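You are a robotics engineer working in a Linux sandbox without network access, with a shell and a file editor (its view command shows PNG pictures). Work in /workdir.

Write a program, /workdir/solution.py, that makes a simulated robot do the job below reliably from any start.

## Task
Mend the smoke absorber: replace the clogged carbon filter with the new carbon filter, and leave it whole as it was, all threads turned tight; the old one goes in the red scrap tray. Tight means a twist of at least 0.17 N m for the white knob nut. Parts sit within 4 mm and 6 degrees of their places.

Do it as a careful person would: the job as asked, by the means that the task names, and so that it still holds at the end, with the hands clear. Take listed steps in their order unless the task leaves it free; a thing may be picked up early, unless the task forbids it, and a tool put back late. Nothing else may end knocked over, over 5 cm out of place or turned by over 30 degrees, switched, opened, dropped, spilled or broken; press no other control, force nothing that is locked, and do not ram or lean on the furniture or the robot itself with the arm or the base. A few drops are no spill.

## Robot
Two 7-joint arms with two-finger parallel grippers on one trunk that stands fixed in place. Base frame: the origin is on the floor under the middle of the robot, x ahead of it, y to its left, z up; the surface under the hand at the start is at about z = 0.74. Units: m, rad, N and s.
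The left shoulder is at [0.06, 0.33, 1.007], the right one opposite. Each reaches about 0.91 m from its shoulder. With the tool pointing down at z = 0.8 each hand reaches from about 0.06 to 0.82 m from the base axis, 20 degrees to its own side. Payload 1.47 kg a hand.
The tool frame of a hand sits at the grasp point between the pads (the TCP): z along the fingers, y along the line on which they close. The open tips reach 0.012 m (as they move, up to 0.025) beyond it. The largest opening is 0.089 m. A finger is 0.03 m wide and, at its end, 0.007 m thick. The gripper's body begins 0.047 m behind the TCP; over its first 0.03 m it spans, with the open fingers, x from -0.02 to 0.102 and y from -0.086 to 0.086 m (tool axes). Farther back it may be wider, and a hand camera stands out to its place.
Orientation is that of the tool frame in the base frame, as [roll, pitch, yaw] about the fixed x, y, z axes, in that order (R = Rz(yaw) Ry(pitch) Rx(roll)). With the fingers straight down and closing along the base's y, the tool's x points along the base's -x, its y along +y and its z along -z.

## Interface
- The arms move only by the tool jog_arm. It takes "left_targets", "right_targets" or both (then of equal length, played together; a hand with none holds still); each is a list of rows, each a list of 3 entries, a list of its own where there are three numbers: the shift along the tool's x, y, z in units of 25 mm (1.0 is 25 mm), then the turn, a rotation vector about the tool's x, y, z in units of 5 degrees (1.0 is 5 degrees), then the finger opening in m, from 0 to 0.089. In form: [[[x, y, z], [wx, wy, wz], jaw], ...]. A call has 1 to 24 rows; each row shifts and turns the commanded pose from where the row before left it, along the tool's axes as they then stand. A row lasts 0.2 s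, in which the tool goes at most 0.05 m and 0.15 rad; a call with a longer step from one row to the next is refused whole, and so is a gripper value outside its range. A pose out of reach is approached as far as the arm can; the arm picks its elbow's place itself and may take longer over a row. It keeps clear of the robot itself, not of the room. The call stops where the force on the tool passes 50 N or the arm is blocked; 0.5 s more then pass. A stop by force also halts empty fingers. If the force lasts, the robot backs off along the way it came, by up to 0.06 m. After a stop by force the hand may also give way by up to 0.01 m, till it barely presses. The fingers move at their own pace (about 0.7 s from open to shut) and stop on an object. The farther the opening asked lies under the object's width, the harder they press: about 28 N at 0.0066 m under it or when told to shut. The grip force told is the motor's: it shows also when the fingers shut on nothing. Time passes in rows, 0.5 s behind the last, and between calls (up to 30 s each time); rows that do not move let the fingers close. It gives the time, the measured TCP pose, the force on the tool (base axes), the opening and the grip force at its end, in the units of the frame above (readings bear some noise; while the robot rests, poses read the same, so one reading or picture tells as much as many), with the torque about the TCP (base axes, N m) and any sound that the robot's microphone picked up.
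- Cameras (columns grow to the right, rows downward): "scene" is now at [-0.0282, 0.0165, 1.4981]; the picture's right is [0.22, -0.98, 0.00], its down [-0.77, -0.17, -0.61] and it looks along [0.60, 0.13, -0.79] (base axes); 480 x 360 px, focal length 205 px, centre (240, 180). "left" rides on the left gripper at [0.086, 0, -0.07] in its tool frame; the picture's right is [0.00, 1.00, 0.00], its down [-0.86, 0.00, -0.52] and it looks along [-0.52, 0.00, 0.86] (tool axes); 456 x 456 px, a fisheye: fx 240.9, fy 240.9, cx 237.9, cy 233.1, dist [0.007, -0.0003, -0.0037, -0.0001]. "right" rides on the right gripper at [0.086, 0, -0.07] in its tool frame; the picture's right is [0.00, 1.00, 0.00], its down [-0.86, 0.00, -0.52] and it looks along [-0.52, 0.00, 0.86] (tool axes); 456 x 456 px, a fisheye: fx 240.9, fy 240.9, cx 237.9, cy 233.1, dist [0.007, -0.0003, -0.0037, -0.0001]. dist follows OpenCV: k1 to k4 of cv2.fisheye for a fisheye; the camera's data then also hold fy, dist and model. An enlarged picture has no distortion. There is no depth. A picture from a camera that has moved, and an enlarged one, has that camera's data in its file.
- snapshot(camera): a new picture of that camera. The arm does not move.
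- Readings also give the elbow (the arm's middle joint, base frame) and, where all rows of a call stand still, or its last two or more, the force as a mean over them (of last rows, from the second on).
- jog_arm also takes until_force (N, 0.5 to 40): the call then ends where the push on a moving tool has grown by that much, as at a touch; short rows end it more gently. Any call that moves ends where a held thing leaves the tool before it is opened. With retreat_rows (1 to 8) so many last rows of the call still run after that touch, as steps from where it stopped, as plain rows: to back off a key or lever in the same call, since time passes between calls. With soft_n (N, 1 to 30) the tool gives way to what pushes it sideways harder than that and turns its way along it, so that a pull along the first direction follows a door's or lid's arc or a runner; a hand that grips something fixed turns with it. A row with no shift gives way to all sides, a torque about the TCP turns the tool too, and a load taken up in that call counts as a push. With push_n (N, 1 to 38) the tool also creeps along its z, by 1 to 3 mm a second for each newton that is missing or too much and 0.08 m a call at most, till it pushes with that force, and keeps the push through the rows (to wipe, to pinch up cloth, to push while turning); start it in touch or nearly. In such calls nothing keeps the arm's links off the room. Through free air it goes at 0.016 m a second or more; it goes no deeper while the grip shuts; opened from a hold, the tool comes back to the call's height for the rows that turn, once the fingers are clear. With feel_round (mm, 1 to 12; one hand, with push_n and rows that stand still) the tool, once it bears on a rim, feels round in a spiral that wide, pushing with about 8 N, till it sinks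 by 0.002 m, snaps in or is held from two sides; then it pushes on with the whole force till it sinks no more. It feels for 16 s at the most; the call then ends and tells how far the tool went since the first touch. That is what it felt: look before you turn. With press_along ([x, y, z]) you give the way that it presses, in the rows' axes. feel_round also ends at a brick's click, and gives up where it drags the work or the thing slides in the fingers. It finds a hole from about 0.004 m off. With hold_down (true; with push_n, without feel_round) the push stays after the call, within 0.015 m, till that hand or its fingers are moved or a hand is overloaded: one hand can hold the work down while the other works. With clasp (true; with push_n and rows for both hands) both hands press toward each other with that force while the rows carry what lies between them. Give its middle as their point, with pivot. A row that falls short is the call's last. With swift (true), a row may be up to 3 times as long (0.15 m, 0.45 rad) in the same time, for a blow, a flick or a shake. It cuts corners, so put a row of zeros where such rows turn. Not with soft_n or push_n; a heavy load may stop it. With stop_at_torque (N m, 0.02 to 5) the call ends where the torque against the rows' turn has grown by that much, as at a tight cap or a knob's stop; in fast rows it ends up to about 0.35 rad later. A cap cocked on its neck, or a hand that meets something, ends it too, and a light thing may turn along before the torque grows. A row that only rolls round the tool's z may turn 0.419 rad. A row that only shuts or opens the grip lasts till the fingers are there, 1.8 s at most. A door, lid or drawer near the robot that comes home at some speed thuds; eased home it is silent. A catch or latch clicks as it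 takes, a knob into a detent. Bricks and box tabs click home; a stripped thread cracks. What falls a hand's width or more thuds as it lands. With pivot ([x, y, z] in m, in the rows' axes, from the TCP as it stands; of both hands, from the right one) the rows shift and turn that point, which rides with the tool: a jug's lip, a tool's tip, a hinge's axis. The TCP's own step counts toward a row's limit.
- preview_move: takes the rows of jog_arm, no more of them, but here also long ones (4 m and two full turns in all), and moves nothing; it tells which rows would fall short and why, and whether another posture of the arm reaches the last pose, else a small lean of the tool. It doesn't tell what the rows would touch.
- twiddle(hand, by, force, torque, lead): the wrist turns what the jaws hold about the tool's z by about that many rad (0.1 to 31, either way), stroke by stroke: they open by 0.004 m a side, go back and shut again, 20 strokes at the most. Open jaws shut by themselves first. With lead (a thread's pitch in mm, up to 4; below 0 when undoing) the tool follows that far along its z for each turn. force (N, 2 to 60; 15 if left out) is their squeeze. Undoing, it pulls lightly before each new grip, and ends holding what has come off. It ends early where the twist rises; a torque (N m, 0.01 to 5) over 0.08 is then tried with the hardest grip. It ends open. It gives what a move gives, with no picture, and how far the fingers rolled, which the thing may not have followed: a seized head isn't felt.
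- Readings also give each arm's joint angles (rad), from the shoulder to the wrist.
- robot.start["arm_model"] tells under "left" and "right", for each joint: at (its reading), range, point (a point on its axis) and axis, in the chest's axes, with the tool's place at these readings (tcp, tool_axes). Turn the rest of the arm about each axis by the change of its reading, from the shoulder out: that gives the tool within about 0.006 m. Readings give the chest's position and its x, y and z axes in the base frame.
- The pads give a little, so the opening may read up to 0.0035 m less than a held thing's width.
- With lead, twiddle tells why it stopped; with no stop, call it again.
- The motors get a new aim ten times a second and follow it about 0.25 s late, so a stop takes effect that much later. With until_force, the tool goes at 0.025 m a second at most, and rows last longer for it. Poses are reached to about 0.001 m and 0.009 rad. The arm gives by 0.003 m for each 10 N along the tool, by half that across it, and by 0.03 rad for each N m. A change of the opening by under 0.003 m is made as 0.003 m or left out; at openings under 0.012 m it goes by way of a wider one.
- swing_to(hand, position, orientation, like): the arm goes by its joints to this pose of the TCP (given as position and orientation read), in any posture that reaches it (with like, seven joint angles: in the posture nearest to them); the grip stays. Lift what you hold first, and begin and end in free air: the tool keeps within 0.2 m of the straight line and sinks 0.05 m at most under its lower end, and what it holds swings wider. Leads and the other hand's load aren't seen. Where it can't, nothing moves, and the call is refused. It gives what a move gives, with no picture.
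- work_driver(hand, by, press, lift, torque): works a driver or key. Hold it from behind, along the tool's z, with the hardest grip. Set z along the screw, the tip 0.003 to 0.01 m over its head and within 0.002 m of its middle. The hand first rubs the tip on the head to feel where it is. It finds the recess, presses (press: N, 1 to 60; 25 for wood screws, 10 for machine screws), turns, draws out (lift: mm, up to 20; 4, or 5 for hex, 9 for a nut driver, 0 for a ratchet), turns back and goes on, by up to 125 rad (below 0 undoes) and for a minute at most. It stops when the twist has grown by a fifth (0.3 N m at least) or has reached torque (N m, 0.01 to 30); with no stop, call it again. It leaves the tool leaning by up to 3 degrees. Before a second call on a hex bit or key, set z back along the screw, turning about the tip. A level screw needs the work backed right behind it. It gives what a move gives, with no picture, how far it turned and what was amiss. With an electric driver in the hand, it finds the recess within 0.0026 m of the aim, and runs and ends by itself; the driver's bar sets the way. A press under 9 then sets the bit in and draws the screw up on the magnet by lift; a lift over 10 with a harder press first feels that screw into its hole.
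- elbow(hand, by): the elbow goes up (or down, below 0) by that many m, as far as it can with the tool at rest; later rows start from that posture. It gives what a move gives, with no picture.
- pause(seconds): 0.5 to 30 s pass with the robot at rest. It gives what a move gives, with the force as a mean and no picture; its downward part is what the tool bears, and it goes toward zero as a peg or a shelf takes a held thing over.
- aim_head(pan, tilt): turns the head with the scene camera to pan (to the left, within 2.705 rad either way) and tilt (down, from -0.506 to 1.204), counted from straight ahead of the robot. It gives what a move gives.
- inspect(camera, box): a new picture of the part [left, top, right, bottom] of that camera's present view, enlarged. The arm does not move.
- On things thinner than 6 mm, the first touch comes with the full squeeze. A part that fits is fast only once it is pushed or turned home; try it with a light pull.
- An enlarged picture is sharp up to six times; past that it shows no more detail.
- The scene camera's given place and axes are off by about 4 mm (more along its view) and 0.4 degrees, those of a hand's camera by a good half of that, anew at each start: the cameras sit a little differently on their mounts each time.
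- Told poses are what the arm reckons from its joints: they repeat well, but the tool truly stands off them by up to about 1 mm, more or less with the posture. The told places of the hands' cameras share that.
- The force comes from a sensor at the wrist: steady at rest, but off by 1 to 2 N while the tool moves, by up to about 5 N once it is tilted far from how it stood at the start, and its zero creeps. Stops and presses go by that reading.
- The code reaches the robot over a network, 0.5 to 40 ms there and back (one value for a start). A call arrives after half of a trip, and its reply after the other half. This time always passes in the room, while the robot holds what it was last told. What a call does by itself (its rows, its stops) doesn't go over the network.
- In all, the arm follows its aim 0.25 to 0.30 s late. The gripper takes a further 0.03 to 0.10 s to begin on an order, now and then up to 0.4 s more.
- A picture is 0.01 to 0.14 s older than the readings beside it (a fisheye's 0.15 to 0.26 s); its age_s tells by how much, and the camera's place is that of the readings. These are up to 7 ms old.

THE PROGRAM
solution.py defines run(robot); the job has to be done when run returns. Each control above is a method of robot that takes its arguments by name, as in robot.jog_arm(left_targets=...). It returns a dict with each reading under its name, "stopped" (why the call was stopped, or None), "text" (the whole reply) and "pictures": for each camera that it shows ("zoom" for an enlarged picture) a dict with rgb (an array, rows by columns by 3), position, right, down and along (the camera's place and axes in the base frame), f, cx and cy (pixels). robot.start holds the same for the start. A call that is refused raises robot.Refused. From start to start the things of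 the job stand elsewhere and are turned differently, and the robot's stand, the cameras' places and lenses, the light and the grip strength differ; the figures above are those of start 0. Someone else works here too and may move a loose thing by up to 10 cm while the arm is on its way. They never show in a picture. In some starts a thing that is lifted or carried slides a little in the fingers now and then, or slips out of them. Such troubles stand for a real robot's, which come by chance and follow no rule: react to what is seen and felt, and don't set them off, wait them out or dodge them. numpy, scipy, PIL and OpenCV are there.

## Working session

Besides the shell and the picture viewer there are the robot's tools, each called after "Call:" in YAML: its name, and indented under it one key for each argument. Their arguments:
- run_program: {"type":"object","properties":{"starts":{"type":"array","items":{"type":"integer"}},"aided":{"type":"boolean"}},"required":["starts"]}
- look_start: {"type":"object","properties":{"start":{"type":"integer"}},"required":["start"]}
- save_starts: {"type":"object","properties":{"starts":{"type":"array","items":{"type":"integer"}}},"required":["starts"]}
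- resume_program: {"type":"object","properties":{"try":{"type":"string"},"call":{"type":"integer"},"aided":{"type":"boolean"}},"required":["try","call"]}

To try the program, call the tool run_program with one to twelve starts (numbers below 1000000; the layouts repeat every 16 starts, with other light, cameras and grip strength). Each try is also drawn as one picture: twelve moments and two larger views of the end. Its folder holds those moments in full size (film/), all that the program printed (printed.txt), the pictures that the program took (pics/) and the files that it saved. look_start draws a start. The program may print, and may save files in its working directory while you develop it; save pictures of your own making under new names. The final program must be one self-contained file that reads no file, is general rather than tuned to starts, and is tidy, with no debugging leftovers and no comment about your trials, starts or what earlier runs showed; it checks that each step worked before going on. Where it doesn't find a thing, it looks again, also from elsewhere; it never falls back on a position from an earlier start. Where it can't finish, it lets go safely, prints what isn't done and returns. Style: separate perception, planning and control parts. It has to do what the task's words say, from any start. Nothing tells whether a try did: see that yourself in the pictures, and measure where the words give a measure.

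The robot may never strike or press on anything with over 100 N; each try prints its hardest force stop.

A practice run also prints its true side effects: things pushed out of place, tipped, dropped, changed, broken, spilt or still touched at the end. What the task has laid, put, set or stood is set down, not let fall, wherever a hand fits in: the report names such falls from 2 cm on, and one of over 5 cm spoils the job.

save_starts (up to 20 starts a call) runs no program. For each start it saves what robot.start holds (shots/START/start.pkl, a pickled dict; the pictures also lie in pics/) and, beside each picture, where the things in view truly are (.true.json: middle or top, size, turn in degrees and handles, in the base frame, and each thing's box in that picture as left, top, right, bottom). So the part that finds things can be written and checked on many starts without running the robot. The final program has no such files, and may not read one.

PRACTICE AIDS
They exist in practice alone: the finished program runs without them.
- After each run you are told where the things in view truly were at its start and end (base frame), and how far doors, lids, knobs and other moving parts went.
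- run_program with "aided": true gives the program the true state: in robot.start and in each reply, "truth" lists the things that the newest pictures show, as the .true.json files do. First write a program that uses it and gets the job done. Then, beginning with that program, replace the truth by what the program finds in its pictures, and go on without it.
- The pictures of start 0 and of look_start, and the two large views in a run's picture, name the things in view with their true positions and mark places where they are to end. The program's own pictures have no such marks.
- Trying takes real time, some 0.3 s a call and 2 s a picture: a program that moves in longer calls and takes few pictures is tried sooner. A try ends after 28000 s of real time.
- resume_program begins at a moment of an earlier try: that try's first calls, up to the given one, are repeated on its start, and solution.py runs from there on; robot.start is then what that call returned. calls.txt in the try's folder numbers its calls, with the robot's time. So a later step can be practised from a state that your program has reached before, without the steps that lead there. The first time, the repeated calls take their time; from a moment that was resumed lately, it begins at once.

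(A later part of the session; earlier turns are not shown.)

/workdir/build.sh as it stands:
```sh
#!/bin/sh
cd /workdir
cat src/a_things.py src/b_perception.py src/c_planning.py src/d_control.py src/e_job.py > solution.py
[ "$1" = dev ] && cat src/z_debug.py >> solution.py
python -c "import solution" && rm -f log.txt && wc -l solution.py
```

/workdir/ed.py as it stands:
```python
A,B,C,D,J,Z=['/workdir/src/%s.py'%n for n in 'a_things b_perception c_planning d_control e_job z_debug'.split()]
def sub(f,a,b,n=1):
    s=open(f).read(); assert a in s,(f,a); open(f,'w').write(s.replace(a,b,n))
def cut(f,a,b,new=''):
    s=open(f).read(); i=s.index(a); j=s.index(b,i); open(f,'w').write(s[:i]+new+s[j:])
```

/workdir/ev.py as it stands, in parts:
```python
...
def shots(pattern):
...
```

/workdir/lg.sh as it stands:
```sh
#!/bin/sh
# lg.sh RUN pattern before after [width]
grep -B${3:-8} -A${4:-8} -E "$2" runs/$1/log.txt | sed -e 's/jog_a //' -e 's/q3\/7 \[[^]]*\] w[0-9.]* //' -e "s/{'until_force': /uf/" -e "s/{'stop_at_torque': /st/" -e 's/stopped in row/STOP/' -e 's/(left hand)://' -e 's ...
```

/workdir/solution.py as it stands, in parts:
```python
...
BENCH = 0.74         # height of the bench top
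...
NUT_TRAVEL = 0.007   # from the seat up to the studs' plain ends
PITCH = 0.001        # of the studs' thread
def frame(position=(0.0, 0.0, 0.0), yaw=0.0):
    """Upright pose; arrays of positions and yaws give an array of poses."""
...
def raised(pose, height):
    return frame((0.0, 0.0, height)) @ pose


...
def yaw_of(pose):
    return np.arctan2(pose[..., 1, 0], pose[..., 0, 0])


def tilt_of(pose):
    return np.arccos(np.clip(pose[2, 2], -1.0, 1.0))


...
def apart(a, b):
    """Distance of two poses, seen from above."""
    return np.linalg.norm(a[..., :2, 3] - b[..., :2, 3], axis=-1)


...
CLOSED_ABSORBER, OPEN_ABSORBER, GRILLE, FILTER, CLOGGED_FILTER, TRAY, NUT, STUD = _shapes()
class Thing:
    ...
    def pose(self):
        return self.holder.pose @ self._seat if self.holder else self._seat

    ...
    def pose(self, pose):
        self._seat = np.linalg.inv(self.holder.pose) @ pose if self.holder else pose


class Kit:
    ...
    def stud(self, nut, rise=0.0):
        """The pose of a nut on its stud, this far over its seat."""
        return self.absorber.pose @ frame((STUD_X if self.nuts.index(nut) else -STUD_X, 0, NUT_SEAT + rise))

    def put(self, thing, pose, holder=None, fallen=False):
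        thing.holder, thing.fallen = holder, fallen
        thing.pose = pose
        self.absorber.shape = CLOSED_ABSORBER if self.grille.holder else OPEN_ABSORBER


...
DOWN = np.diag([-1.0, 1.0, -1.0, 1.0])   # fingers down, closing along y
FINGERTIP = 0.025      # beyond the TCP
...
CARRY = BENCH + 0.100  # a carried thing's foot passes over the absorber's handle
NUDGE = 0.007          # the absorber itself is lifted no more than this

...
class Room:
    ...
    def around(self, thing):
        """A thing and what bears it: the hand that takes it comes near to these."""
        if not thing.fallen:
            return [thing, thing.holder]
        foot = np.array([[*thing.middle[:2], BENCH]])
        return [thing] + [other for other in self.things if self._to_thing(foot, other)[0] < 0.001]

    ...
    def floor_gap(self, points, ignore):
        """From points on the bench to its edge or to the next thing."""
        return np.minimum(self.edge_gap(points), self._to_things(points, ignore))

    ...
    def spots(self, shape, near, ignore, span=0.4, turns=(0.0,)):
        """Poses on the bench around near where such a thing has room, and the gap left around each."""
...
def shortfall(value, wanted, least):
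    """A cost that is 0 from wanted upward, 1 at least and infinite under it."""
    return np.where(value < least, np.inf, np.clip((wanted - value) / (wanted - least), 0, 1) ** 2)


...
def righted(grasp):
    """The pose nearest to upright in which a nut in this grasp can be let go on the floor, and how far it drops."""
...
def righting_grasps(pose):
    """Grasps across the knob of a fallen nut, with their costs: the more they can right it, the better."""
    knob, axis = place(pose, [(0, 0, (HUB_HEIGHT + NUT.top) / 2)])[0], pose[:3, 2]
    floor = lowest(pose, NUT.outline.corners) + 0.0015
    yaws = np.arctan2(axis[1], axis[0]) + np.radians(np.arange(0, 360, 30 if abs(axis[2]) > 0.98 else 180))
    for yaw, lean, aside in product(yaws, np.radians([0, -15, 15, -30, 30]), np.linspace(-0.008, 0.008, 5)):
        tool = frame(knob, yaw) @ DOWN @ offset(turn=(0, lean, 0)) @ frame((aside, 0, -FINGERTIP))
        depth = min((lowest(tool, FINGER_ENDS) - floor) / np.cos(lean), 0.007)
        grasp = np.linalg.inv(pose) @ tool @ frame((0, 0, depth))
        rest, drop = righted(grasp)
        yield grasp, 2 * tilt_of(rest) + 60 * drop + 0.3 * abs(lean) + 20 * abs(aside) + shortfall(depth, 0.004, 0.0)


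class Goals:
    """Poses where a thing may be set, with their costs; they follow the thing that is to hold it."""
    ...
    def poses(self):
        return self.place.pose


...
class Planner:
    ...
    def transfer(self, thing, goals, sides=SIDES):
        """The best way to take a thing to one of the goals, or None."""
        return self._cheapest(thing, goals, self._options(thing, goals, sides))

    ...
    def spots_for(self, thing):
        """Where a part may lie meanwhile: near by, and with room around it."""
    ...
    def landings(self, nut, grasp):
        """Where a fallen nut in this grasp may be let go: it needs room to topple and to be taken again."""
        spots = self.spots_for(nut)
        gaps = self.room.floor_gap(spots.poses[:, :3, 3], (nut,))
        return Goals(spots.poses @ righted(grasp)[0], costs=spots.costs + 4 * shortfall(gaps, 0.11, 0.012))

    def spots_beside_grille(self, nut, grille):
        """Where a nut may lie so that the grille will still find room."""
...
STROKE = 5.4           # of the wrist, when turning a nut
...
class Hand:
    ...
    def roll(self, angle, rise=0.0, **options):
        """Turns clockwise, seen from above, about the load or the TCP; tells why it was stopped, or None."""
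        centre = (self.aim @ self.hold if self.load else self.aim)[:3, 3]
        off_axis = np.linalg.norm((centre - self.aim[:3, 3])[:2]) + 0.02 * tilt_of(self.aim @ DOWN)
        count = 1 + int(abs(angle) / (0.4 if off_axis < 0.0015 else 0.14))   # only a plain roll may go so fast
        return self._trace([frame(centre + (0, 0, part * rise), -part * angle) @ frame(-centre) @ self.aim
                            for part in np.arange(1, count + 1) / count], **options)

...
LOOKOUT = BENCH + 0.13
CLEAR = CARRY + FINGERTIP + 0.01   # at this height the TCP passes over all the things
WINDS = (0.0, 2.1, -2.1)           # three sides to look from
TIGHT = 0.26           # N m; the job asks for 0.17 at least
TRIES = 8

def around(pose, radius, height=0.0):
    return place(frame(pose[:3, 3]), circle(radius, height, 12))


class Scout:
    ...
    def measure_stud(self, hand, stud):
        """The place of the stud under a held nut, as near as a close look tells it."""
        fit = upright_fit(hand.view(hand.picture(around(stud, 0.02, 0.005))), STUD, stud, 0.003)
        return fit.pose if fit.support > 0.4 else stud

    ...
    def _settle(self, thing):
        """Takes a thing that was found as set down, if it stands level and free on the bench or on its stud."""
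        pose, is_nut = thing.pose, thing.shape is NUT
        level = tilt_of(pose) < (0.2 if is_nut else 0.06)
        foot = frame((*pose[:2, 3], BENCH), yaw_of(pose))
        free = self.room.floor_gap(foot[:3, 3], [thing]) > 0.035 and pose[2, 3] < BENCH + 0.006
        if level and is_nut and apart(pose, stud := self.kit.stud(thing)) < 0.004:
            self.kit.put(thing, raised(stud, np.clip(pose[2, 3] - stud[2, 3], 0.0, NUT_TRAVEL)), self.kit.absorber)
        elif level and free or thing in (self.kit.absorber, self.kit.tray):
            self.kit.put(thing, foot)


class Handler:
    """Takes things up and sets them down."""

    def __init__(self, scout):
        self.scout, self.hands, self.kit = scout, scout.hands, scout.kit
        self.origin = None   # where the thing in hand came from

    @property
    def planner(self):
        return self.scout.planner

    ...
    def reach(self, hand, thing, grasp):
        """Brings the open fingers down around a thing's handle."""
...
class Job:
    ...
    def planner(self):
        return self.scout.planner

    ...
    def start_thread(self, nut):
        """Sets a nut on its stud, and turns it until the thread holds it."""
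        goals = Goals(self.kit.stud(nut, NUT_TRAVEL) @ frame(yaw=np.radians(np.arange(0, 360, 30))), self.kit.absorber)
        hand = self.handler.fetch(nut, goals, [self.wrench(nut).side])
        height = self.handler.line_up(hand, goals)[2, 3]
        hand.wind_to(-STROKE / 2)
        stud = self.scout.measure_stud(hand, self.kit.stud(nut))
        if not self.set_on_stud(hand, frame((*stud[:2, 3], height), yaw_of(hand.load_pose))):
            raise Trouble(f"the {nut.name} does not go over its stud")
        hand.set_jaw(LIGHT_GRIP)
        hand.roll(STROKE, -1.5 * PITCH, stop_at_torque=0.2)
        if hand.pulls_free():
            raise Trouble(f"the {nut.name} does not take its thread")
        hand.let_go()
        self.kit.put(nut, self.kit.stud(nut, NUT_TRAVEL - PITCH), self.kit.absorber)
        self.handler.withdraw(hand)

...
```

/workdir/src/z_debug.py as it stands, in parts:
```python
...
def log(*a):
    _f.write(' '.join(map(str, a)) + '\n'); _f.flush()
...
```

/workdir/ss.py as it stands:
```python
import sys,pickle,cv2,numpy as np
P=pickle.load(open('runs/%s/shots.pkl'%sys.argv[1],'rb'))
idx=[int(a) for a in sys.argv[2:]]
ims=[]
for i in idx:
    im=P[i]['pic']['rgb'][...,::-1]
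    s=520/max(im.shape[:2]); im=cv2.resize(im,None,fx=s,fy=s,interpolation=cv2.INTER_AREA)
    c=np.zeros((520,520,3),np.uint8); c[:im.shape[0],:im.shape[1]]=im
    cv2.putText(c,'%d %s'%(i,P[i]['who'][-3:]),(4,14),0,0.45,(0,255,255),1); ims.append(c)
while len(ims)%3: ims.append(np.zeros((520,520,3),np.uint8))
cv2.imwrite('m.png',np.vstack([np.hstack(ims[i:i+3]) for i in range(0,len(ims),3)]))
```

View /workdir/m.png

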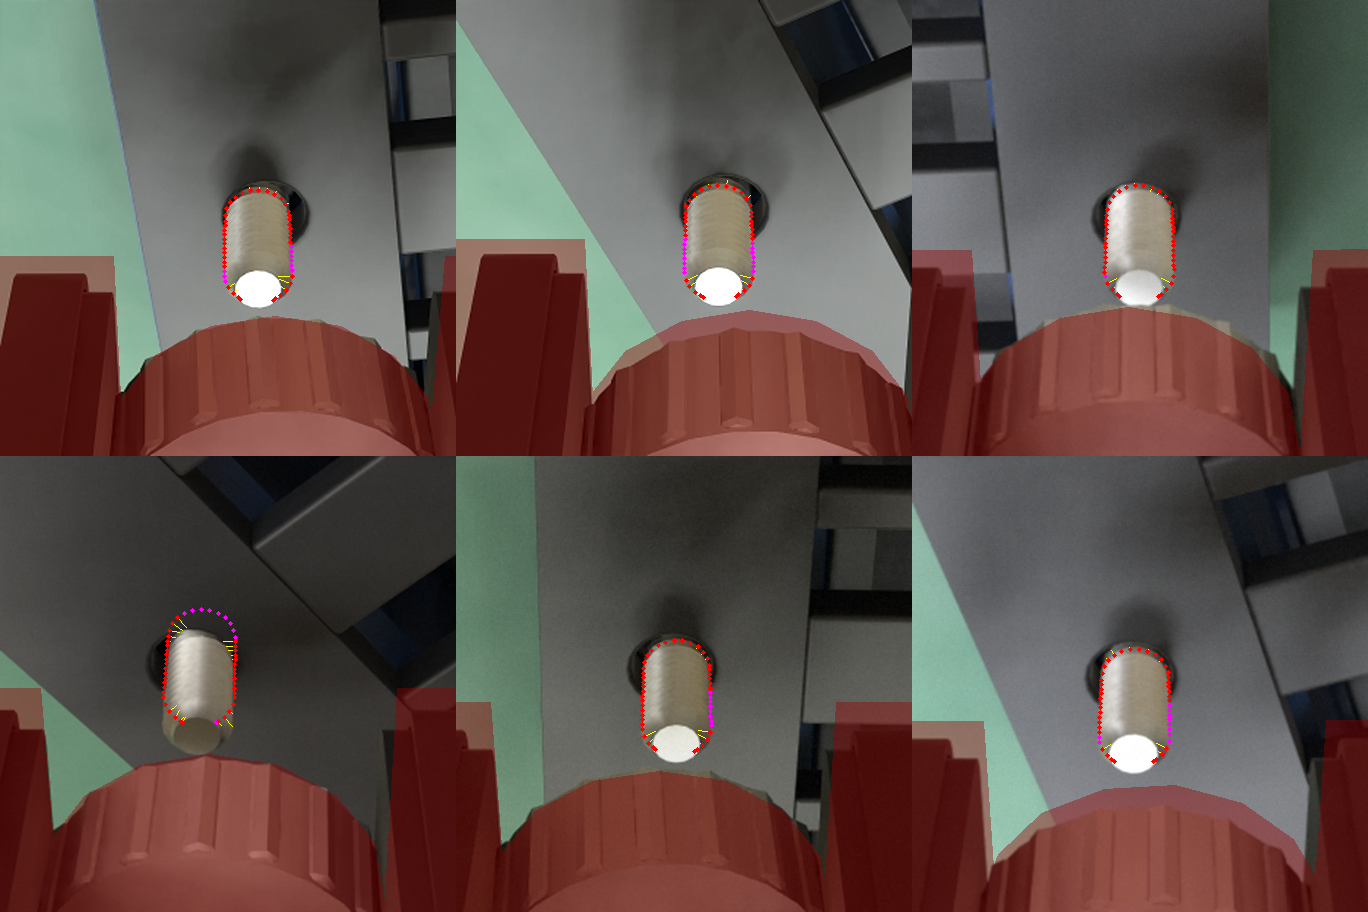

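```bash
cd /workdir; python - <<'E'
import pickle,numpy as np
P=pickle.load(open('runs/016_start0/shots.pkl','rb'))
last=None
for i,s in enumerate(P):
    t=[(x['centre'],x['yaw']) for x in s['truth'] or [] if x['name']=='smoke absorber' and 'centre' in x]
    if t and t!=last: print(i,s['n'],t,s['things']['smoke absorber'][:2,3].round(4)); last=t
E
./lg.sh 016_start0 'does not take its thread' 0 50 150 | grep -v '^ *search'
```

```text
0 7 [([0.645, 0.165, 0.783], 59.0)] [0. 0.]
6 65 [([0.645, 0.165, 0.783], 58.0)] [0.6453 0.1647]
14 98 [([0.645, 0.163, 0.783], 60.0)] [0.645  0.1646]
46 320 [([0.643, 0.162, 0.783], 59.0)] [0.6441 0.163 ]
52 357 [([0.642, 0.162, 0.783], 58.0)] [0.6427 0.1635]
65 459 [([0.642, 0.163, 0.783], 59.0)] [0.6404 0.1626]
TROUBLE in start_thread the first nut does not take its thread
 316 497.2 l n1 p[604.2 99. 856.8] F[ 0. 0.1 -0.1] T-0.01 gap24.4 HELD err[0.86 0.64] dz0.4 yaw-20 tilt0 rel[-0.8 0.08 18.8 ] 
 317 498.8 l n5uf7.0} p[603.8 99.3 867.3] F[-0.2 0. -0.9] T-0.01 gap24.4 HELD err[0.26 0.36] dz0.9 yaw-20 tilt0 rel[-0.19 -0.18 19.3 ] 
DELIVER left
LINE_UP left
 318 501.2 l n9 p[565.6 -16.3 871.2] F[-0.3 0.1 -0.6] T-0.01 gap24.4 HELD err[-0.02 0.7 ] dz-0.0 yaw-20 tilt0 rel[-0.52 -0.17 19.2 ] 
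CHECK_HOLD left
 319 502.0 l n1 p[565.7 -16. 871.2] F[-0.5 0. -0.1] T-0.01 gap24.4 HELD err[-0.14 0.36] dz-0.0 yaw-20 tilt0 rel[-0.17 -0.23 19.2 ] 
 picture 46 left
HOLD err[-0.05 0.03] dz-0.1 yaw-20 tilt0 slid0.7
LOWER left
 321 502.9 l n1 p[565.7 -16.1 871.2] F[-0.4 0.2 -0.1] T0.0 gap24.4 HELD err[-0.05 0.13] dz-0.1 yaw-20 tilt0 rel[-0.25 -0.18 19.2 ] 
 322 503.6 l n1 p[564.5 -16.6 867.6] F[-0.2 0.2 -0.3] T0.0 gap24.4 HELD err[0.16 0.65] dz0.5 yaw-20 tilt0 rel[-0.81 -0.11 18.6 ] 
 323 508.9 l n24uf3.0} p[564.7 -17.1 766.6] F[-0.4 0.3 0.7] T0.0 gap24.4 HELD err[-0.04 0.15] dz0.5 yaw-20 tilt0 rel[-0.27 -0.18 18.6 ] STOP 24 the fo
LOWERED True over-0.5 first nut (None,)
 324 509.9 l n1 p[564.6 -17.1 766.6] F[-0.2 0.3 0.2] T0.0 gap36.4 
 325 511.6 l n6 p[564.9 -16.8 874.2] F[-0.1 0. -0.3] T-0.01 gap36.4 
LOCATE left first nut
 326 512.6 l n1 p[564.8 -16.7 874.2] F[ 0.1 0.2 -0.3] T-0.01 gap50.4 
 327 513.3 l n1 p[564.8 -16.7 874.2] F[-0.1 0.1 -0.4] T-0.01 gap50.4 
 picture 47 left
 fit NUT sup0.89 n59 d[-0.32 0.09 0.02][ 0. -0. -0.] 
SIGHT left first nut True err[0.43 0.12] dz0.0 yaw-20 tilt0 mytilt0
SCREW_ON first nut
START_THREAD first nut
_PICK first nut
LOCATE left first nut
 329 514.8 swing l n0 dq0.04 p[565.1 -16.4 875.4] F[-0.1 0.1 0. ] T-0.01 gap50.4 
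 330 515.5 l n1 p[565. -16.5 875.2] F[-0.6 0.2 -0.3] T-0.01 gap50.4 
 picture 48 left
 fit NUT sup0.91 n60 d[0.1 0.45 0.04][ 0. -0. -0.] 
SIGHT left first nut True err[ 0.33 -0.33] dz0.0 yaw-20 tilt0 mytilt0
REACH left first nut
 332 516.6 l n1 p[564.9 -16.6 875.2] F[-0.3 0.1 -0.1] T-0.01 gap36.4 
 333 517.3 l n1 p[565.1 -17. 869.8] F[-0.4 0.3 0.1] T0.0 gap36.4 
 334 522.7 l n24uf3.0} p[564.9 -16.9 767.6] F[0. 0.5 0.1] T-0.01 gap36.4 
 335 523.8 l n1 p[565. -16.9 767.6] F[-0.3 0.3 -0.2] T0.0 gap24.4 
LIFT_OFF left
 336 529.0 l n23uf7.0} p[564.6 -16.9 867. ] F[ 0. 0.3 -0.8] T0.0 gap24.4 HELD err[ 0.44 -0.04] dz0.5 yaw-17 tilt0 rel[-0.35 -0.26 19. ] 
LINE_UP left
 337 530.9 l n7 p[605.7 98.3 867.6] F[-0.1 -0.2 -0.6] T0.0 gap24.4 HELD err[ 0.34 -0.24] dz0.9 yaw-18 tilt0 rel[-0.17 -0.38 19.6 ] 
 338 531.7 l n1 p[605.9 98.5 867.6] F[ 0. 0.1 -0.6] T0.0 gap24.4 HELD err[ 0.13 -0.47] dz0.9 yaw-18 tilt0 rel[ 0.12 -0.48 18.6 ] 
 picture 49 left
 fit CLOSED_ABSORBER sup0.87 n41 d[-0.22 1.41 -0.25][ 0. 0. -0.95] 
SIGHT left smoke absorber True err[ 0.27 -1.49] dz0.0 yaw0 tilt0 mytilt0
 340 532.7 l n1 p[603.6 99.5 867.8] F[-0.1 0.4 -0.5] T0.0 gap24.4 HELD err[0.44 0.51] dz0.7 yaw-18 tilt0 rel[-0.63 0.23 19.8 ] 
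CHECK_HOLD left
 341 533.5 l n1 p[603.8 99.5 867.8] F[-0.2 0.3 -0.5] T0.0 gap24.4 HELD err[ 0.24 -0.49] dz0.7 yaw-18 tilt0 rel[ 0.03 -0.54 19.8 ] 
```

```bash
cd /workdir; cat > e4.py <<'E'
from ed import *
sub(C,'yield grasp, 2 * tilt_of(rest)','yield grasp, 5 * tilt_of(rest)')
sub(C,'''        gaps = self.room.floor_gap(spots.poses[:, :3, 3], (nut,))
        return Goals(spots.poses @ righted(grasp)[0], costs=spots.costs + 4 * shortfall(gaps, 0.11, 0.012))''','''        gaps = self.room.floor_gap(spots.poses[:, :3, 3], (nut,))
        slack = np.max([arm.slack(raised(spots.poses, CLEAR - BENCH) @ DOWN) for arm in self.arms.values()], axis=0)
        costs = spots.costs + 4 * shortfall(gaps, 0.11, 0.012) + 2 * shortfall(slack, 0.12, 0.02)
        return Goals(spots.poses @ righted(grasp)[0], costs=costs)''')
sub(J,'CLEAR = CARRY + FINGERTIP + 0.01   # at this height the TCP passes over all the things\n','')
sub(C,'NUDGE = 0.007 ','CLEAR = CARRY + FINGERTIP + 0.01   # at this height the TCP passes over all the things\nNUDGE = 0.007 ')
cut(J,'        pose, is_nut = thing.pose','class Handler','''        pose, is_nut = thing.pose, thing.shape is NUT
        level = tilt_of(pose) < (0.2 if is_nut else 0.06)
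        on_bench = pose[2, 3] < BENCH + 0.006 and set(self.room.around(thing)) == {thing}
        if level and is_nut and apart(pose, stud := self.kit.stud(thing)) < 0.004:
            self.kit.put(thing, raised(stud, np.clip(pose[2, 3] - stud[2, 3], 0.0, NUT_TRAVEL)), self.kit.absorber)
        elif level and on_bench or thing in (self.kit.absorber, self.kit.tray):
            self.kit.put(thing, frame((*pose[:2, 3], BENCH), yaw_of(pose)))
            thing.fallen = is_nut and self.planner.transfer(thing, self.planner.spots_for(thing)) is None


''')
sub(J,'if it stands level and free on the bench or on its stud."""','if it stands level on its stud, or on the bench and in reach."""')
sub(J,'return fit.pose if fit.support > 0.4 else stud','return fit.pose if fit.support > 0.4 and apart(fit.pose, stud) < 0.0023 else stud')
sub(J,'hand.roll(STROKE, -1.5 * PITCH, stop_at_torque=0.2)','hand.roll(STROKE, height - 2.5 * PITCH - (hand.aim @ hand.hold)[2, 3], stop_at_torque=0.2)')
sub(J,'TRIES = 8','TRIES = 12')
E
python e4.py; sed -i 's/^SALT, P_NUT, P_PLATE = .*/SALT, P_NUT, P_PLATE = 1, 0.9, 0.5/' src/x_inj.py; ./build.sh dev && cat src/x_inj.py >> solution.py
```

```text
2051 solution.py
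```

Call:
run_program:
  starts: [3,5,12,15,2,7]
  aided: true

```text
start 3: the program ran to its end; ended at 1197 s after 704 calls; force stops 0; side effects: none; picture: runs/017_start3/film.png
truly, at the start (base frame, m): smoke absorber middle [0.671, 0.12, 0.783], turned 0.0 degrees; new carbon filter middle [0.454, -0.064, 0.754], turned 132.0 degrees; absorber grille middle [0.671, 0.12, 0.822], turned 0.0 degrees; white knob nut middle [0.596, 0.12, 0.822], turned 0.0 degrees; white knob nut middle [0.746, 0.12, 0.822], turned 0.0 degrees; clogged carbon filter middle [0.671, 0.12, 0.792], turned 0.0 degrees; red scrap tray top [0.679, -0.088, 0.744], turned 109.0 degrees; leaflet middle [0.683, 0.325, 0.873], turned 5.0 degrees
truly, at the end (base frame, m): smoke absorber middle [0.672, 0.118, 0.783], turned 0.0 degrees; new carbon filter middle [0.672, 0.118, 0.792], turned -179.0 degrees; absorber grille middle [0.672, 0.119, 0.822], turned 1.0 degrees; white knob nut middle [0.597, 0.118, 0.822], turned 10.0 degrees; white knob nut middle [0.747, 0.119, 0.822], turned -165.0 degrees; clogged carbon filter middle [0.678, -0.088, 0.758], turned 19.0 degrees; red scrap tray top [0.679, -0.088, 0.744], turned 109.0 degrees; leaflet middle [0.683, 0.325, 0.873], turned 5.0 degrees
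truly, parts that move: brown kit box inner wall turns from 90 (shut) to 0 (open) degrees: 0 at the start, 0 to 0 on the way, 0 at the end; brown kit box wall top turns from 90 (shut) to 0 (open) degrees: -0 at the start, -0 to -0 on the way, -0 at the end; brown kit box left front ear turns from 90 (shut) to 0 (open) degrees: -0 at the start, -0 to -0 on the way, -0 at the end; brown kit box front wall turns from 90 (shut) to 0 (open) degrees: -0 at the start, -0 to -0 on the way, -0 at the end
The smoke absorber is mended.

start 5: the program ran to its end; ended at 353 s after 207 calls; force stops 0; side effects: none; picture: runs/017_start5/film.png
truly, at the start (base frame, m): smoke absorber middle [0.681, -0.047, 0.783], turned -16.0 degrees; new carbon filter middle [0.45, -0.099, 0.754], turned 69.0 degrees; absorber grille middle [0.681, -0.047, 0.822], turned -16.0 degrees; white knob nut middle [0.608, -0.026, 0.822], turned -16.0 degrees; white knob nut middle [0.753, -0.067, 0.822], turned -16.0 degrees; clogged carbon filter middle [0.681, -0.047, 0.792], turned -16.0 degrees; red scrap tray top [0.45, 0.085, 0.744], turned 0.0 degrees; scrap tray middle [0.45, 0.085, 0.754], turned 0.0 degrees; leaflet middle [0.717, 0.32, 0.873], turned 6.0 degrees
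truly, at the end (base frame, m): smoke absorber middle [0.632, -0.088, 0.783], turned -15.0 degrees; new carbon filter middle [0.45, -0.099, 0.754], turned 69.0 degrees; absorber grille middle [0.632, -0.088, 0.822], turned -15.0 degrees; white knob nut middle [0.4, 0.223, 0.747], turned -58.0 degrees; white knob nut middle [0.748, -0.139, 0.747], turned -73.0 degrees; clogged carbon filter middle [0.632, -0.088, 0.792], turned -15.0 degrees; red scrap tray top [0.45, 0.085, 0.744], turned 0.0 degrees; servo motor middle [1.034, -0.077, 0.75], turned 12.0 degrees; pulse tester middle [1.035, 0.04, 0.75], turned 80.0 degrees; scrap tray middle [0.45, 0.085, 0.754], turned 0.0 degrees; brown kit box inner wall middle [1.123, -0.01, 0.741], turned to 0.0 degrees (shut 90.0, open 0.0)
truly, parts that move: brown kit box inner wall turns from 90 (shut) to 0 (open) degrees: 0 at the start, 0 to 0 on the way, 0 at the end
Stopped, since there is no way to move the second nut. Not done: take the second nut off; lay the grille aside; put the clogged filter in the tray; fit the new filter; fit the grille; screw the first nut tight; screw the second nut tight; put the absorber back; take the hands away.

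start 12: the program ran to its end; ended at 1193 s after 732 calls; force stops 0; side effects: none; picture: runs/017_start12/film.png
truly, at the start (base frame, m): smoke absorber middle [0.633, 0.123, 0.783], turned 4.0 degrees; new carbon filter middle [0.621, -0.118, 0.754], turned -77.0 degrees; absorber grille middle [0.633, 0.123, 0.822], turned 4.0 degrees; white knob nut middle [0.558, 0.118, 0.822], turned 4.0 degrees; white knob nut middle [0.708, 0.128, 0.822], turned 4.0 degrees; clogged carbon filter middle [0.633, 0.123, 0.792], turned 4.0 degrees; red scrap tray top [0.4, 0.085, 0.744], turned 0.0 degrees; scrap tray middle [0.4, 0.085, 0.754], turned 0.0 degrees; leaflet middle [0.671, 0.327, 0.873], turned 4.0 degrees
truly, at the end (base frame, m): smoke absorber middle [0.602, 0.094, 0.783], turned 4.0 degrees; new carbon filter middle [0.602, 0.095, 0.792], turned 4.0 degrees; absorber grille middle [0.602, 0.095, 0.822], turned 4.0 degrees; white knob nut middle [0.507, -0.1, 0.747], turned -75.0 degrees; white knob nut middle [0.471, -0.097, 0.747], turned 144.0 degrees; clogged carbon filter middle [0.4, 0.085, 0.758], turned -1.0 degrees; red scrap tray top [0.4, 0.085, 0.744], turned 0.0 degrees; scrap tray middle [0.4, 0.085, 0.754], turned 0.0 degrees
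truly, parts that move: brown kit box inner wall turns from 90 (shut) to 0 (open) degrees: 0 at the start, 0 to 0 on the way, 0 at the end; brown kit box left front ear turns from 90 (shut) to 0 (open) degrees: -0 at the start, -0 to -0 on the way, -0 at the end; brown kit box wall top turns from 90 (shut) to 0 (open) degrees: -0 at the start, -0 to -0 on the way, -0 at the end; brown kit box front wall turns from 90 (shut) to 0 (open) degrees: -0 at the start, -0 to -0 on the way, -0 at the end
Stopped, since the fingers met something over the first nut. Not done: screw the first nut tight; screw the second nut tight; put the absorber back; take the hands away.

start 15: the program ran to its end; ended at 933 s after 543 calls; force stops 0; side effects: none; picture: runs/017_start15/film.png
truly, at the start (base frame, m): smoke absorber middle [0.651, 0.161, 0.783], turned 3.0 degrees; new carbon filter middle [0.696, -0.064, 0.754], turned -89.0 degrees; absorber grille middle [0.651, 0.161, 0.822], turned 3.0 degrees; white knob nut middle [0.576, 0.156, 0.822], turned 3.0 degrees; white knob nut middle [0.726, 0.165, 0.822], turned 3.0 degrees; clogged carbon filter middle [0.651, 0.161, 0.792], turned 3.0 degrees; red scrap tray top [0.434, -0.001, 0.744], turned 16.0 degrees; leaflet middle [0.65, 0.371, 0.873], turned 1.0 degrees; scrap tray middle [0.434, -0.001, 0.754], turned 16.0 degrees
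truly, at the end (base frame, m): smoke absorber middle [0.652, 0.16, 0.783], turned 3.0 degrees; new carbon filter middle [0.651, 0.161, 0.792], turned -177.0 degrees; absorber grille middle [0.652, 0.16, 0.822], turned 3.0 degrees; white knob nut middle [0.577, 0.156, 0.822], turned -175.0 degrees; white knob nut middle [0.727, 0.164, 0.822], turned 156.0 degrees; clogged carbon filter middle [0.435, -0.001, 0.758], turned 16.0 degrees; red scrap tray top [0.434, -0.001, 0.744], turned 16.0 degrees; leaflet middle [0.65, 0.371, 0.873], turned 1.0 degrees
truly, parts that move: brown kit box inner wall turns from 90 (shut) to 0 (open) degrees: 0 at the start, 0 to 0 on the way, 0 at the end; brown kit box left front ear turns from 90 (shut) to 0 (open) degrees: -0 at the start, -0 to -0 on the way, -0 at the end; brown kit box wall top turns from 90 (shut) to 0 (open) degrees: -0 at the start, -0 to -0 on the way, -0 at the end; brown kit box front wall turns from 90 (shut) to 0 (open) degrees: -0 at the start, -0 to -0 on the way, -0 at the end
The smoke absorber is mended.

start 2: the program ran to its end; ended at 1234 s after 778 calls; force stops 0; side effects: none; picture: runs/017_start2/film.png
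truly, at the start (base frame, m): smoke absorber middle [0.696, -0.044, 0.783], turned -53.0 degrees; new carbon filter middle [0.438, -0.094, 0.754], turned -102.0 degrees; absorber grille middle [0.696, -0.044, 0.822], turned -53.0 degrees; white knob nut middle [0.651, 0.016, 0.822], turned -53.0 degrees; white knob nut middle [0.742, -0.104, 0.822], turned -53.0 degrees; clogged carbon filter middle [0.696, -0.044, 0.792], turned -53.0 degrees; red scrap tray top [0.45, 0.085, 0.744], turned 0.0 degrees; leaflet middle [0.622, 0.32, 0.873], turned 1.0 degrees; scrap tray middle [0.45, 0.085, 0.754], turned 0.0 degrees
truly, at the end (base frame, m): smoke absorber middle [0.647, -0.052, 0.783], turned -53.0 degrees; new carbon filter middle [0.648, -0.051, 0.792], turned -53.0 degrees; absorber grille middle [0.646, -0.052, 0.822], turned -52.0 degrees; white knob nut middle [0.602, 0.008, 0.822], turned -136.0 degrees; white knob nut middle [0.59, -0.11, 0.752], turned -61.0 degrees; clogged carbon filter middle [0.449, 0.085, 0.758], turned -90.0 degrees; red scrap tray top [0.45, 0.085, 0.744], turned 0.0 degrees; scrap tray middle [0.45, 0.085, 0.754], turned 0.0 degrees; leaflet middle [0.622, 0.32, 0.873], turned 1.0 degrees
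truly, parts that move: brown kit box inner wall turns from 90 (shut) to 0 (open) degrees: 0 at the start, 0 to 0 on the way, 0 at the end; brown kit box wall top turns from 90 (shut) to 0 (open) degrees: -0 at the start, -0 to -0 on the way, -0 at the end; brown kit box left front ear turns from 90 (shut) to 0 (open) degrees: -0 at the start, -0 to -0 on the way, -0 at the end; brown kit box front wall turns from 90 (shut) to 0 (open) degrees: -0 at the start, -0 to -0 on the way, -0 at the end
Stopped, since there is no way to move the second nut. Not done: screw the second nut tight; put the absorber back; take the hands away.

start 7: the program ran to its end; ended at 1392 s after 828 calls; force stops 0; side effects: none; picture: runs/017_start7/film.png
truly, at the start (base frame, m): smoke absorber middle [0.669, 0.074, 0.783], turned 26.0 degrees; new carbon filter middle [0.407, -0.11, 0.754], turned 10.0 degrees; absorber grille middle [0.669, 0.074, 0.822], turned 26.0 degrees; white knob nut middle [0.601, 0.042, 0.822], turned 26.0 degrees; white knob nut middle [0.736, 0.107, 0.822], turned 26.0 degrees; clogged carbon filter middle [0.669, 0.074, 0.792], turned 26.0 degrees; red scrap tray top [0.4, 0.085, 0.744], turned 0.0 degrees; leaflet middle [0.564, 0.347, 0.873], turned -2.0 degrees; scrap tray middle [0.4, 0.085, 0.754], turned 0.0 degrees
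truly, at the end (base frame, m): smoke absorber middle [0.668, 0.074, 0.783], turned 26.0 degrees; new carbon filter middle [0.67, 0.073, 0.792], turned 26.0 degrees; absorber grille middle [0.669, 0.074, 0.822], turned 26.0 degrees; white knob nut middle [0.601, 0.041, 0.822], turned 80.0 degrees; white knob nut middle [0.736, 0.106, 0.822], turned -83.0 degrees; clogged carbon filter middle [0.401, 0.085, 0.758], turned 0.0 degrees; red scrap tray top [0.4, 0.085, 0.744], turned 0.0 degrees; leaflet middle [0.564, 0.347, 0.873], turned -2.0 degrees; scrap tray middle [0.4, 0.085, 0.754], turned 0.0 degrees
truly, parts that move: brown kit box inner wall turns from 90 (shut) to 0 (open) degrees: 0 at the start, 0 to 0 on the way, 0 at the end; brown kit box wall top turns from 90 (shut) to 0 (open) degrees: -0 at the start, -0 to -0 on the way, -0 at the end; brown kit box left front ear turns from 90 (shut) to 0 (open) degrees: -0 at the start, -0 to -0 on the way, -0 at the end; brown kit box front wall turns from 90 (shut) to 0 (open) degrees: -0 at the start, -0 to -0 on the way, -0 at the end; brown kit box right front ear turns from 90 (shut) to 0 (open) degrees: -0 at the start, -0 to -0 on the way, -0 at the end
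The smoke absorber is mended.
```

```bash
cd /workdir; cat > rec.sh <<'E'
#!/bin/sh
for r in "$@"; do echo == $r; grep -E 'INJECT|TROUBLE|EXAMINED|EVENT|fallen .* False|_LAY|END|LOWERED False|Traceback' runs/$r/log.txt | sed -e 's/TROUBLE in /!/' -e 's/EXAMINED/EX/' -e 's/  */ /g' -e 's/\.[0-9]*\([] ]\)/\1/g' -e 's/yaw[-0-9]* //' | grep -v 'slipped out' | uniq -c | sed 's/^ *1 //' | cut -c1-130; done
E
chmod +x rec.sh; ./rec.sh 017_start3 017_start5 017_start12 017_start15 017_start2 017_start7
```

```text
== 017_start3
INJECT drop first nut [526 99 887 ]
EX left first nut True err[-0 0] dz0 tilt0 mytilt0 [525 98 822 ]
INJECT drop second nut [644 43 840 ]
EX left second nut True err[0 0] dz0 tilt0 mytilt2 [643 42 822 ]
EX left second nut True err[0 0] dz0 tilt0 mytilt0 [643 42 821]
_LAY_DOWN left
EX left second nut True err[0 0] dz0 tilt0 mytilt1 [ 542 -137 747 ]
INJECT drop grille [663 104 840]
EX left grille True err[-1 -0] dz-18 tilt9 mytilt4 [672 104 816]
EX left grille True err[ 0 -0] dz-20 tilt9 mytilt4 [664 105 830]
INJECT drop first nut [445 99 840 ]
EX left first nut True err[0 0] dz0 tilt0 mytilt1 [445 99 747 ]
INJECT drop second nut [622 6 840 ]
EX left second nut True err[0 0] dz-14 tilt180 mytilt179 [612 3 747 ]
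EX right second nut True err[0 1] dz-14 tilt180 mytilt179 [612 4 746]
_LAY_DOWN right
EX left second nut True err[-0 0] dz-16 tilt90 mytilt89 [478 -66 747 ]
EX right second nut True err[-0 0] dz-16 tilt90 mytilt90 [477 -64 751]
_LAY_DOWN right
EX left second nut True err[0 0] dz1 tilt0 mytilt1 [472 -69 747]
END real 1573
== 017_start5
INJECT drop first nut [560 -66 860 ]
EX left first nut True err[-0 0] dz0 tilt0 mytilt0 [559 -66 822 ]
INJECT drop second nut [ 718 -130 839 ]
EX right second nut True err[0 0] dz-14 tilt180 mytilt179 [ 747 -140 747 ]
     11 !_pick there is no way to move the second nut
END real 527
== 017_start12
INJECT drop first nut [726 166 841 ]
EX left first nut True err[ 0 -0] dz0 tilt0 mytilt0 [726 167 747 ]
INJECT drop grille [602 95 847 ]
EX left grille True err[-0 -0] dz-0 tilt0 mytilt0 [602 95 816]
EX left grille True err[-0 -0] dz-0 tilt0 mytilt0 [603 94 812 ]
EX left clogged filter True err[ 0 -0] dz-0 tilt0 mytilt1 [601 94 783]
EX left clogged filter True err[ 0 -0] dz-0 tilt0 mytilt1 [601 95 784 ]
INJECT drop new filter [ 620 -117 757 ]
EX right new filter True err[ 0 -0] dz-0 tilt0 mytilt0 [ 620 -117 746 ]
INJECT drop first nut [736 170 774 ]
EX left first nut True err[ 0 -0] dz-14 tilt180 mytilt179 [735 205 747 ]
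EX left first nut True err[ 0 -0] dz-14 tilt180 mytilt180 [736 206 747 ]
_LAY_DOWN left
!_lay_down swing_to was refused: it found no way there; nothing moved
_LAY_DOWN left
EX left first nut True err[ 0 -1] dz0 tilt0 mytilt4 [575 -20 747 ]
EX left first nut True err[-0 0 ] dz-0 tilt0 mytilt46 [575 -19 747 ]
_LAY_DOWN left
 fallen NUT False sup/n [0 4 ]
EX left first nut False err[-4 -0] dz-3 tilt0 mytilt31 [574 -20 747 ]
EX left first nut True err[-0 -0] dz0 tilt0 mytilt0 [471 -95 747 ]
!reach the fingers met something over the first nut
!locate the first nut has been moved
      3 !line_up the first nut has slid in the fingers
LOWERED False over7 first nut (None,)
!start_thread the first nut does not take its thread
!line_up the first nut has slid in the fingers
!reach the fingers met something over the first nut
!line_up the first nut has slid in the fingers
!reach the fingers met something over the first nut
END real 1535
== 017_start15
INJECT drop first nut [478 148 839 ]
EX left first nut True err[0 0] dz0 tilt0 mytilt0 [471 145 747 ]
INJECT drop second nut [599 -49 840 ]
EX left second nut True err[-0 -0 ] dz-0 tilt0 mytilt0 [583 -61 747 ]
INJECT drop new filter [696 -64 775]
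EX right new filter True err[-0 -1] dz0 tilt0 mytilt1 [696 -64 746 ]
INJECT drop first nut [487 146 839 ]
EX left first nut True err[-0 -0] dz-0 tilt0 mytilt0 [482 154 747 ]
INJECT drop second nut [584 -61 758 ]
EX left second nut True err[-0 -0] dz-0 tilt0 mytilt1 [584 -62 747 ]
END real 1268
== 017_start2
INJECT drop first nut [612 -4 884 ]
EX left first nut True err[ 0 -0] dz0 tilt0 mytilt0 [612 -4 822 ]
INJECT drop second nut [ 702 -123 850 ]
EX right second nut True err[0 0] dz0 tilt0 mytilt1 [ 702 -123 822 ]
INJECT drop clogged filter [500 15 840 ]
EX left clogged filter True err[ 0 -0] dz-0 tilt0 mytilt1 [499 34 783]
EX left clogged filter True err[ 0 -0] dz-0 tilt0 mytilt1 [498 34 774]
INJECT drop grille [755 97 774]
EX left grille True err[-0 -1] dz-0 tilt0 mytilt0 [755 97 742]
EVENT white knob nut moved [594 117 747] -> [669 81 747] tilt 0
!_pick the fingers missed the first nut
!locate the first nut is not at its place
EX left first nut True err[ 0 -0] dz0 tilt0 mytilt0 [668 82 747 ]
INJECT drop first nut [668 81 814 ]
EX left first nut True err[ 0 -0] dz0 tilt0 mytilt0 [666 81 747 ]
INJECT drop second nut [ 615 -139 840 ]
 fallen NUT False sup/n [ 0 13 ]
EX right second nut False err[-25 30] dz-102 tilt90 mytilt0 [ 672 -213 747 ]
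 fallen NUT False sup/n [0 0]
EX left second nut False err[-25 30] dz-102 tilt90 mytilt0 [ 517 -102 784]
EX left second nut True err[ 0 -0] dz0 tilt0 mytilt4 [610 -3 822 ]
EX right second nut True err[-0 0] dz-18 tilt0 mytilt177 [610 -2 822]
!lift_off the second nut is caught
EX left second nut True err[-0 -0] dz-18 tilt0 mytilt175 [611 -3 825]
!lift_off the second nut is caught
EX left second nut True err[ 0 -0] dz0 tilt0 mytilt2 [610 -2 826]
!lift_off the second nut is caught
EX left second nut True err[ 0 -1] dz0 tilt0 mytilt3 [608 -1 822]
!lift_off the second nut is caught
EX left second nut True err[-0 -1] dz0 tilt0 mytilt1 [606 0 822]
!lift_off the second nut is caught
EX left second nut True err[ 0 -0] dz0 tilt0 mytilt2 [605 3 821]
!lift_off the second nut is caught
EX left second nut True err[ 0 -1] dz0 tilt0 mytilt0 [603 4 822]
!lift_off the second nut is caught
EX left second nut True err[ 0 -0] dz0 tilt0 mytilt0 [603 7 822]
      4 !_pick there is no way to move the second nut
END real 1554
== 017_start7
INJECT drop first nut [561 51 851 ]
EX left first nut True err[-0 0] dz0 tilt0 mytilt2 [560 51 822 ]
INJECT drop clogged filter [424 85 840 ]
EX left clogged filter True err[-0 0] dz-12 tilt10 mytilt11 [418 82 764]
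EX right clogged filter True err[-0 -0] dz-13 tilt10 mytilt11 [416 82 762]
INJECT drop first nut [523 -42 839 ]
EX left first nut True err[-0 0] dz-14 tilt180 mytilt179 [542 -82 747 ]
EX right first nut True err[0 0 ] dz-14 tilt180 mytilt179 [542 -83 746]
_LAY_DOWN right
EX left first nut True err[-1 0] dz-16 tilt90 mytilt83 [ 524 -112 747 ]
EX right first nut True err[-0 0] dz-17 tilt90 mytilt90 [ 524 -110 752 ]
_LAY_DOWN right
EX left first nut True err[-0 0] dz0 tilt0 mytilt1 [ 518 -104 747 ]
INJECT drop second nut [734 174 840 ]
EX left second nut True err[-0 -0] dz-14 tilt180 mytilt179 [731 212 747 ]
EX left second nut True err[ 0 -0] dz-14 tilt180 mytilt179 [731 214 747]
_LAY_DOWN left
EX left second nut True err[-0 0] dz-14 tilt180 mytilt179 [522 -73 747 ]
EX left second nut True err[-0 0] dz-14 tilt180 mytilt179 [522 -73 746]
_LAY_DOWN left
EX left second nut True err[-0 -0] dz-15 tilt90 mytilt89 [515 -87 747 ]
EX left second nut True err[-0 -0] dz-15 tilt90 mytilt90 [513 -88 752 ]
_LAY_DOWN left
EX left second nut True err[-0 -0] dz0 tilt0 mytilt0 [508 -93 747 ]
LOWERED False over2 second nut (0.001,)
      3 LOWERED False over3 second nut (0.001,)
END real 1866
```

```bash
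cd /workdir; ./lg.sh 017_start12 'mytilt46' 12 42 150 | grep -v '^ *[0-9]* [0-9.]* l n1 '; grep -n -B12 'EXAMINED right second nut False' runs/017_start2/log.txt | grep -E 'picture|search'; grep -A22 'INJECT drop second nut . 615' runs/017_start2/log.txt | grep -E 'picture|search'
```

```text
EXAMINE left first nut
 475 784.7 swing l n0 dq0.00 p[575.3 -19.3 874.8] F[0.2 0.1 0.7] T0.0 gap49.6 
 picture 80 left
 478 788.6 swing l n0 dq0.00 p[575.4 -19.7 875.3] F[0.2 0.3 0.8] T0.01 gap49.6 
 picture 81 left
 481 792.6 swing l n0 dq0.01 p[574.7 -20. 874.6] F[0.2 0.3 0.7] T0.01 gap49.6 
 482 795.7 swing l n0 dq0.03 p[575.4 -19.4 874.6] F[0.1 0.1 0.6] T0.01 gap49.6 
 picture 82 left
 fallen NUT True sup/n [ 0.9 18. ]
EXAMINED left first nut True err[-0.81 0.7 ] dz-0.6 yaw76 tilt0 mytilt46 [575.43 -19.91 747.1 ]
 485 800.3 swing l n0 dq0.01 p[578.9 -23.8 874.9] F[0.4 0.6 0.7] T0.05 gap49.6 
REACH left first nut
 488 806.6 l n20uf3.0} p[583.2 -28.6 789.1] F[0.3 0.5 0.7] T0.03 gap35.5 
 489 809.0 l n9uf3.0} p[579.4 -24.1 766.4] F[0. 0.8 2.7] T0.03 gap35.5 
LIFT_OFF left
 491 815.5 l n24uf7.0} p[578.7 -23.4 880.1] F[0.3 0.2 0.4] T0.01 gap24.3 HELD err[-0.78 1.31] dz-2.7 yaw76 tilt0 rel[ 0.73 -0.33 19.57] 
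 492 817.1 l n5uf7.0} p[578.7 -23.8 892.8] F[0.2 0.3 0.5] T0.02 gap24.3 HELD err[-0.81 1.69] dz-2.4 yaw77 tilt0 rel[ 0.63 -0.56 20.32] 
_LAY_DOWN left
 493 819.0 swing l n0 dq0.02 p[484.5 -95.5 889.4] F[0.2 0.3 0.9] T0.04 gap24.3 HELD err[-1.83 -0.22] dz-5.2 yaw82 tilt15 rel[ 0.44 -0.09 19.88] 
LOWER left
 495 825.1 l n24uf3.0} p[484.1 -94.4 772.1] F[0.3 0.3 0.9] T0.04 gap24.3 HELD err[-2.42 -0.36] dz-4.9 yaw82 tilt15 rel[-0.24 -0.05 19.92] 
 496 826.5 l n6uf3.0} p[484.3 -94.5 767.9] F[0.2 0.3 1.2] T0.04 gap24.3 HELD err[-2.62 -0.27] dz-4.7 yaw82 tilt15 rel[-0.49 -0.17 19.84] STOP 4 the fo
LOWERED True over-1.2 first nut ()
 498 829.2 l n6 p[484. -93.8 875.3] F[0. 0.3 0.3] T0.01 gap35.5 
_FIND_NEAR first nut
 499 830.8 swing l n0 dq0.01 p[475.9 -95.5 931.2] F[0.3 0.3 0.7] T0.0 gap35.5 
 picture 83 left
 503 835.7 swing l n0 dq0.01 p[476.4 -95.3 930.8] F[0.1 0.1 0.7] T0.01 gap50.3 
 picture 84 left
 506 839.7 swing l n0 dq0.01 p[475.9 -95.5 931.3] F[0.3 0.1 0.5] T0.01 gap50.3 
 507 842.7 swing l n0 dq0.05 p[476.5 -94.8 931.3] F[0.1 0.2 0.5] T0.0 gap50.3 
 picture 85 left
 search NUT r0.13 [0.97 0.87 0.78 0.44] d[98.33 75. ]
 search NUT r0.13 [0.42 0.38 0.38 0.38] d[-4.17 0.83]
 search NUT r0.13 [0.4 0.4 0.36 0.33] d[ -77.5 -110.83]
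 search NUT r0.13 [0.36 0.33 0.31 0.31] d[ 73.33 -108.33]
 search NUT r0.13 [0.38 0.38 0.37 0.33] d[109.17 -90.83]
EXAMINE left first nut
 510 846.9 swing l n0 dq0.01 p[575.2 -20.2 874.7] F[0.3 0.2 0.6] T0.0 gap50.3 
 picture 86 left
 513 850.8 swing l n0 dq0.01 p[574.7 -20.6 875. ] F[0.2 0.3 0.4] T-0.01 gap50.3 
912-  picture 89 right
915-  picture 90 right
919-  picture 91 right
  picture 86 right
  picture 87 right
  picture 88 right
    search NUT r0.13 [0.34 0.34 0.33 0.33] d[ 57.5  -74.17]
    search NUT r0.13 [0.31 0.29 0.29 0.26] d[-110.83   37.5 ]
    search NUT r0.13 [0.33 0.29 0.28 0.27] d[-97.5  37.5]
    search NUT r0.13 [0.33 0.28 0.27 0.27] d[-85.83  35.83]
    search NUT r0.13 [0.33 0.3  0.3  0.29] d[-74.17  35.  ]
```

```bash
cd /workdir; python ss.py 017_start2 86 87 88
```

```text
(no output)
```

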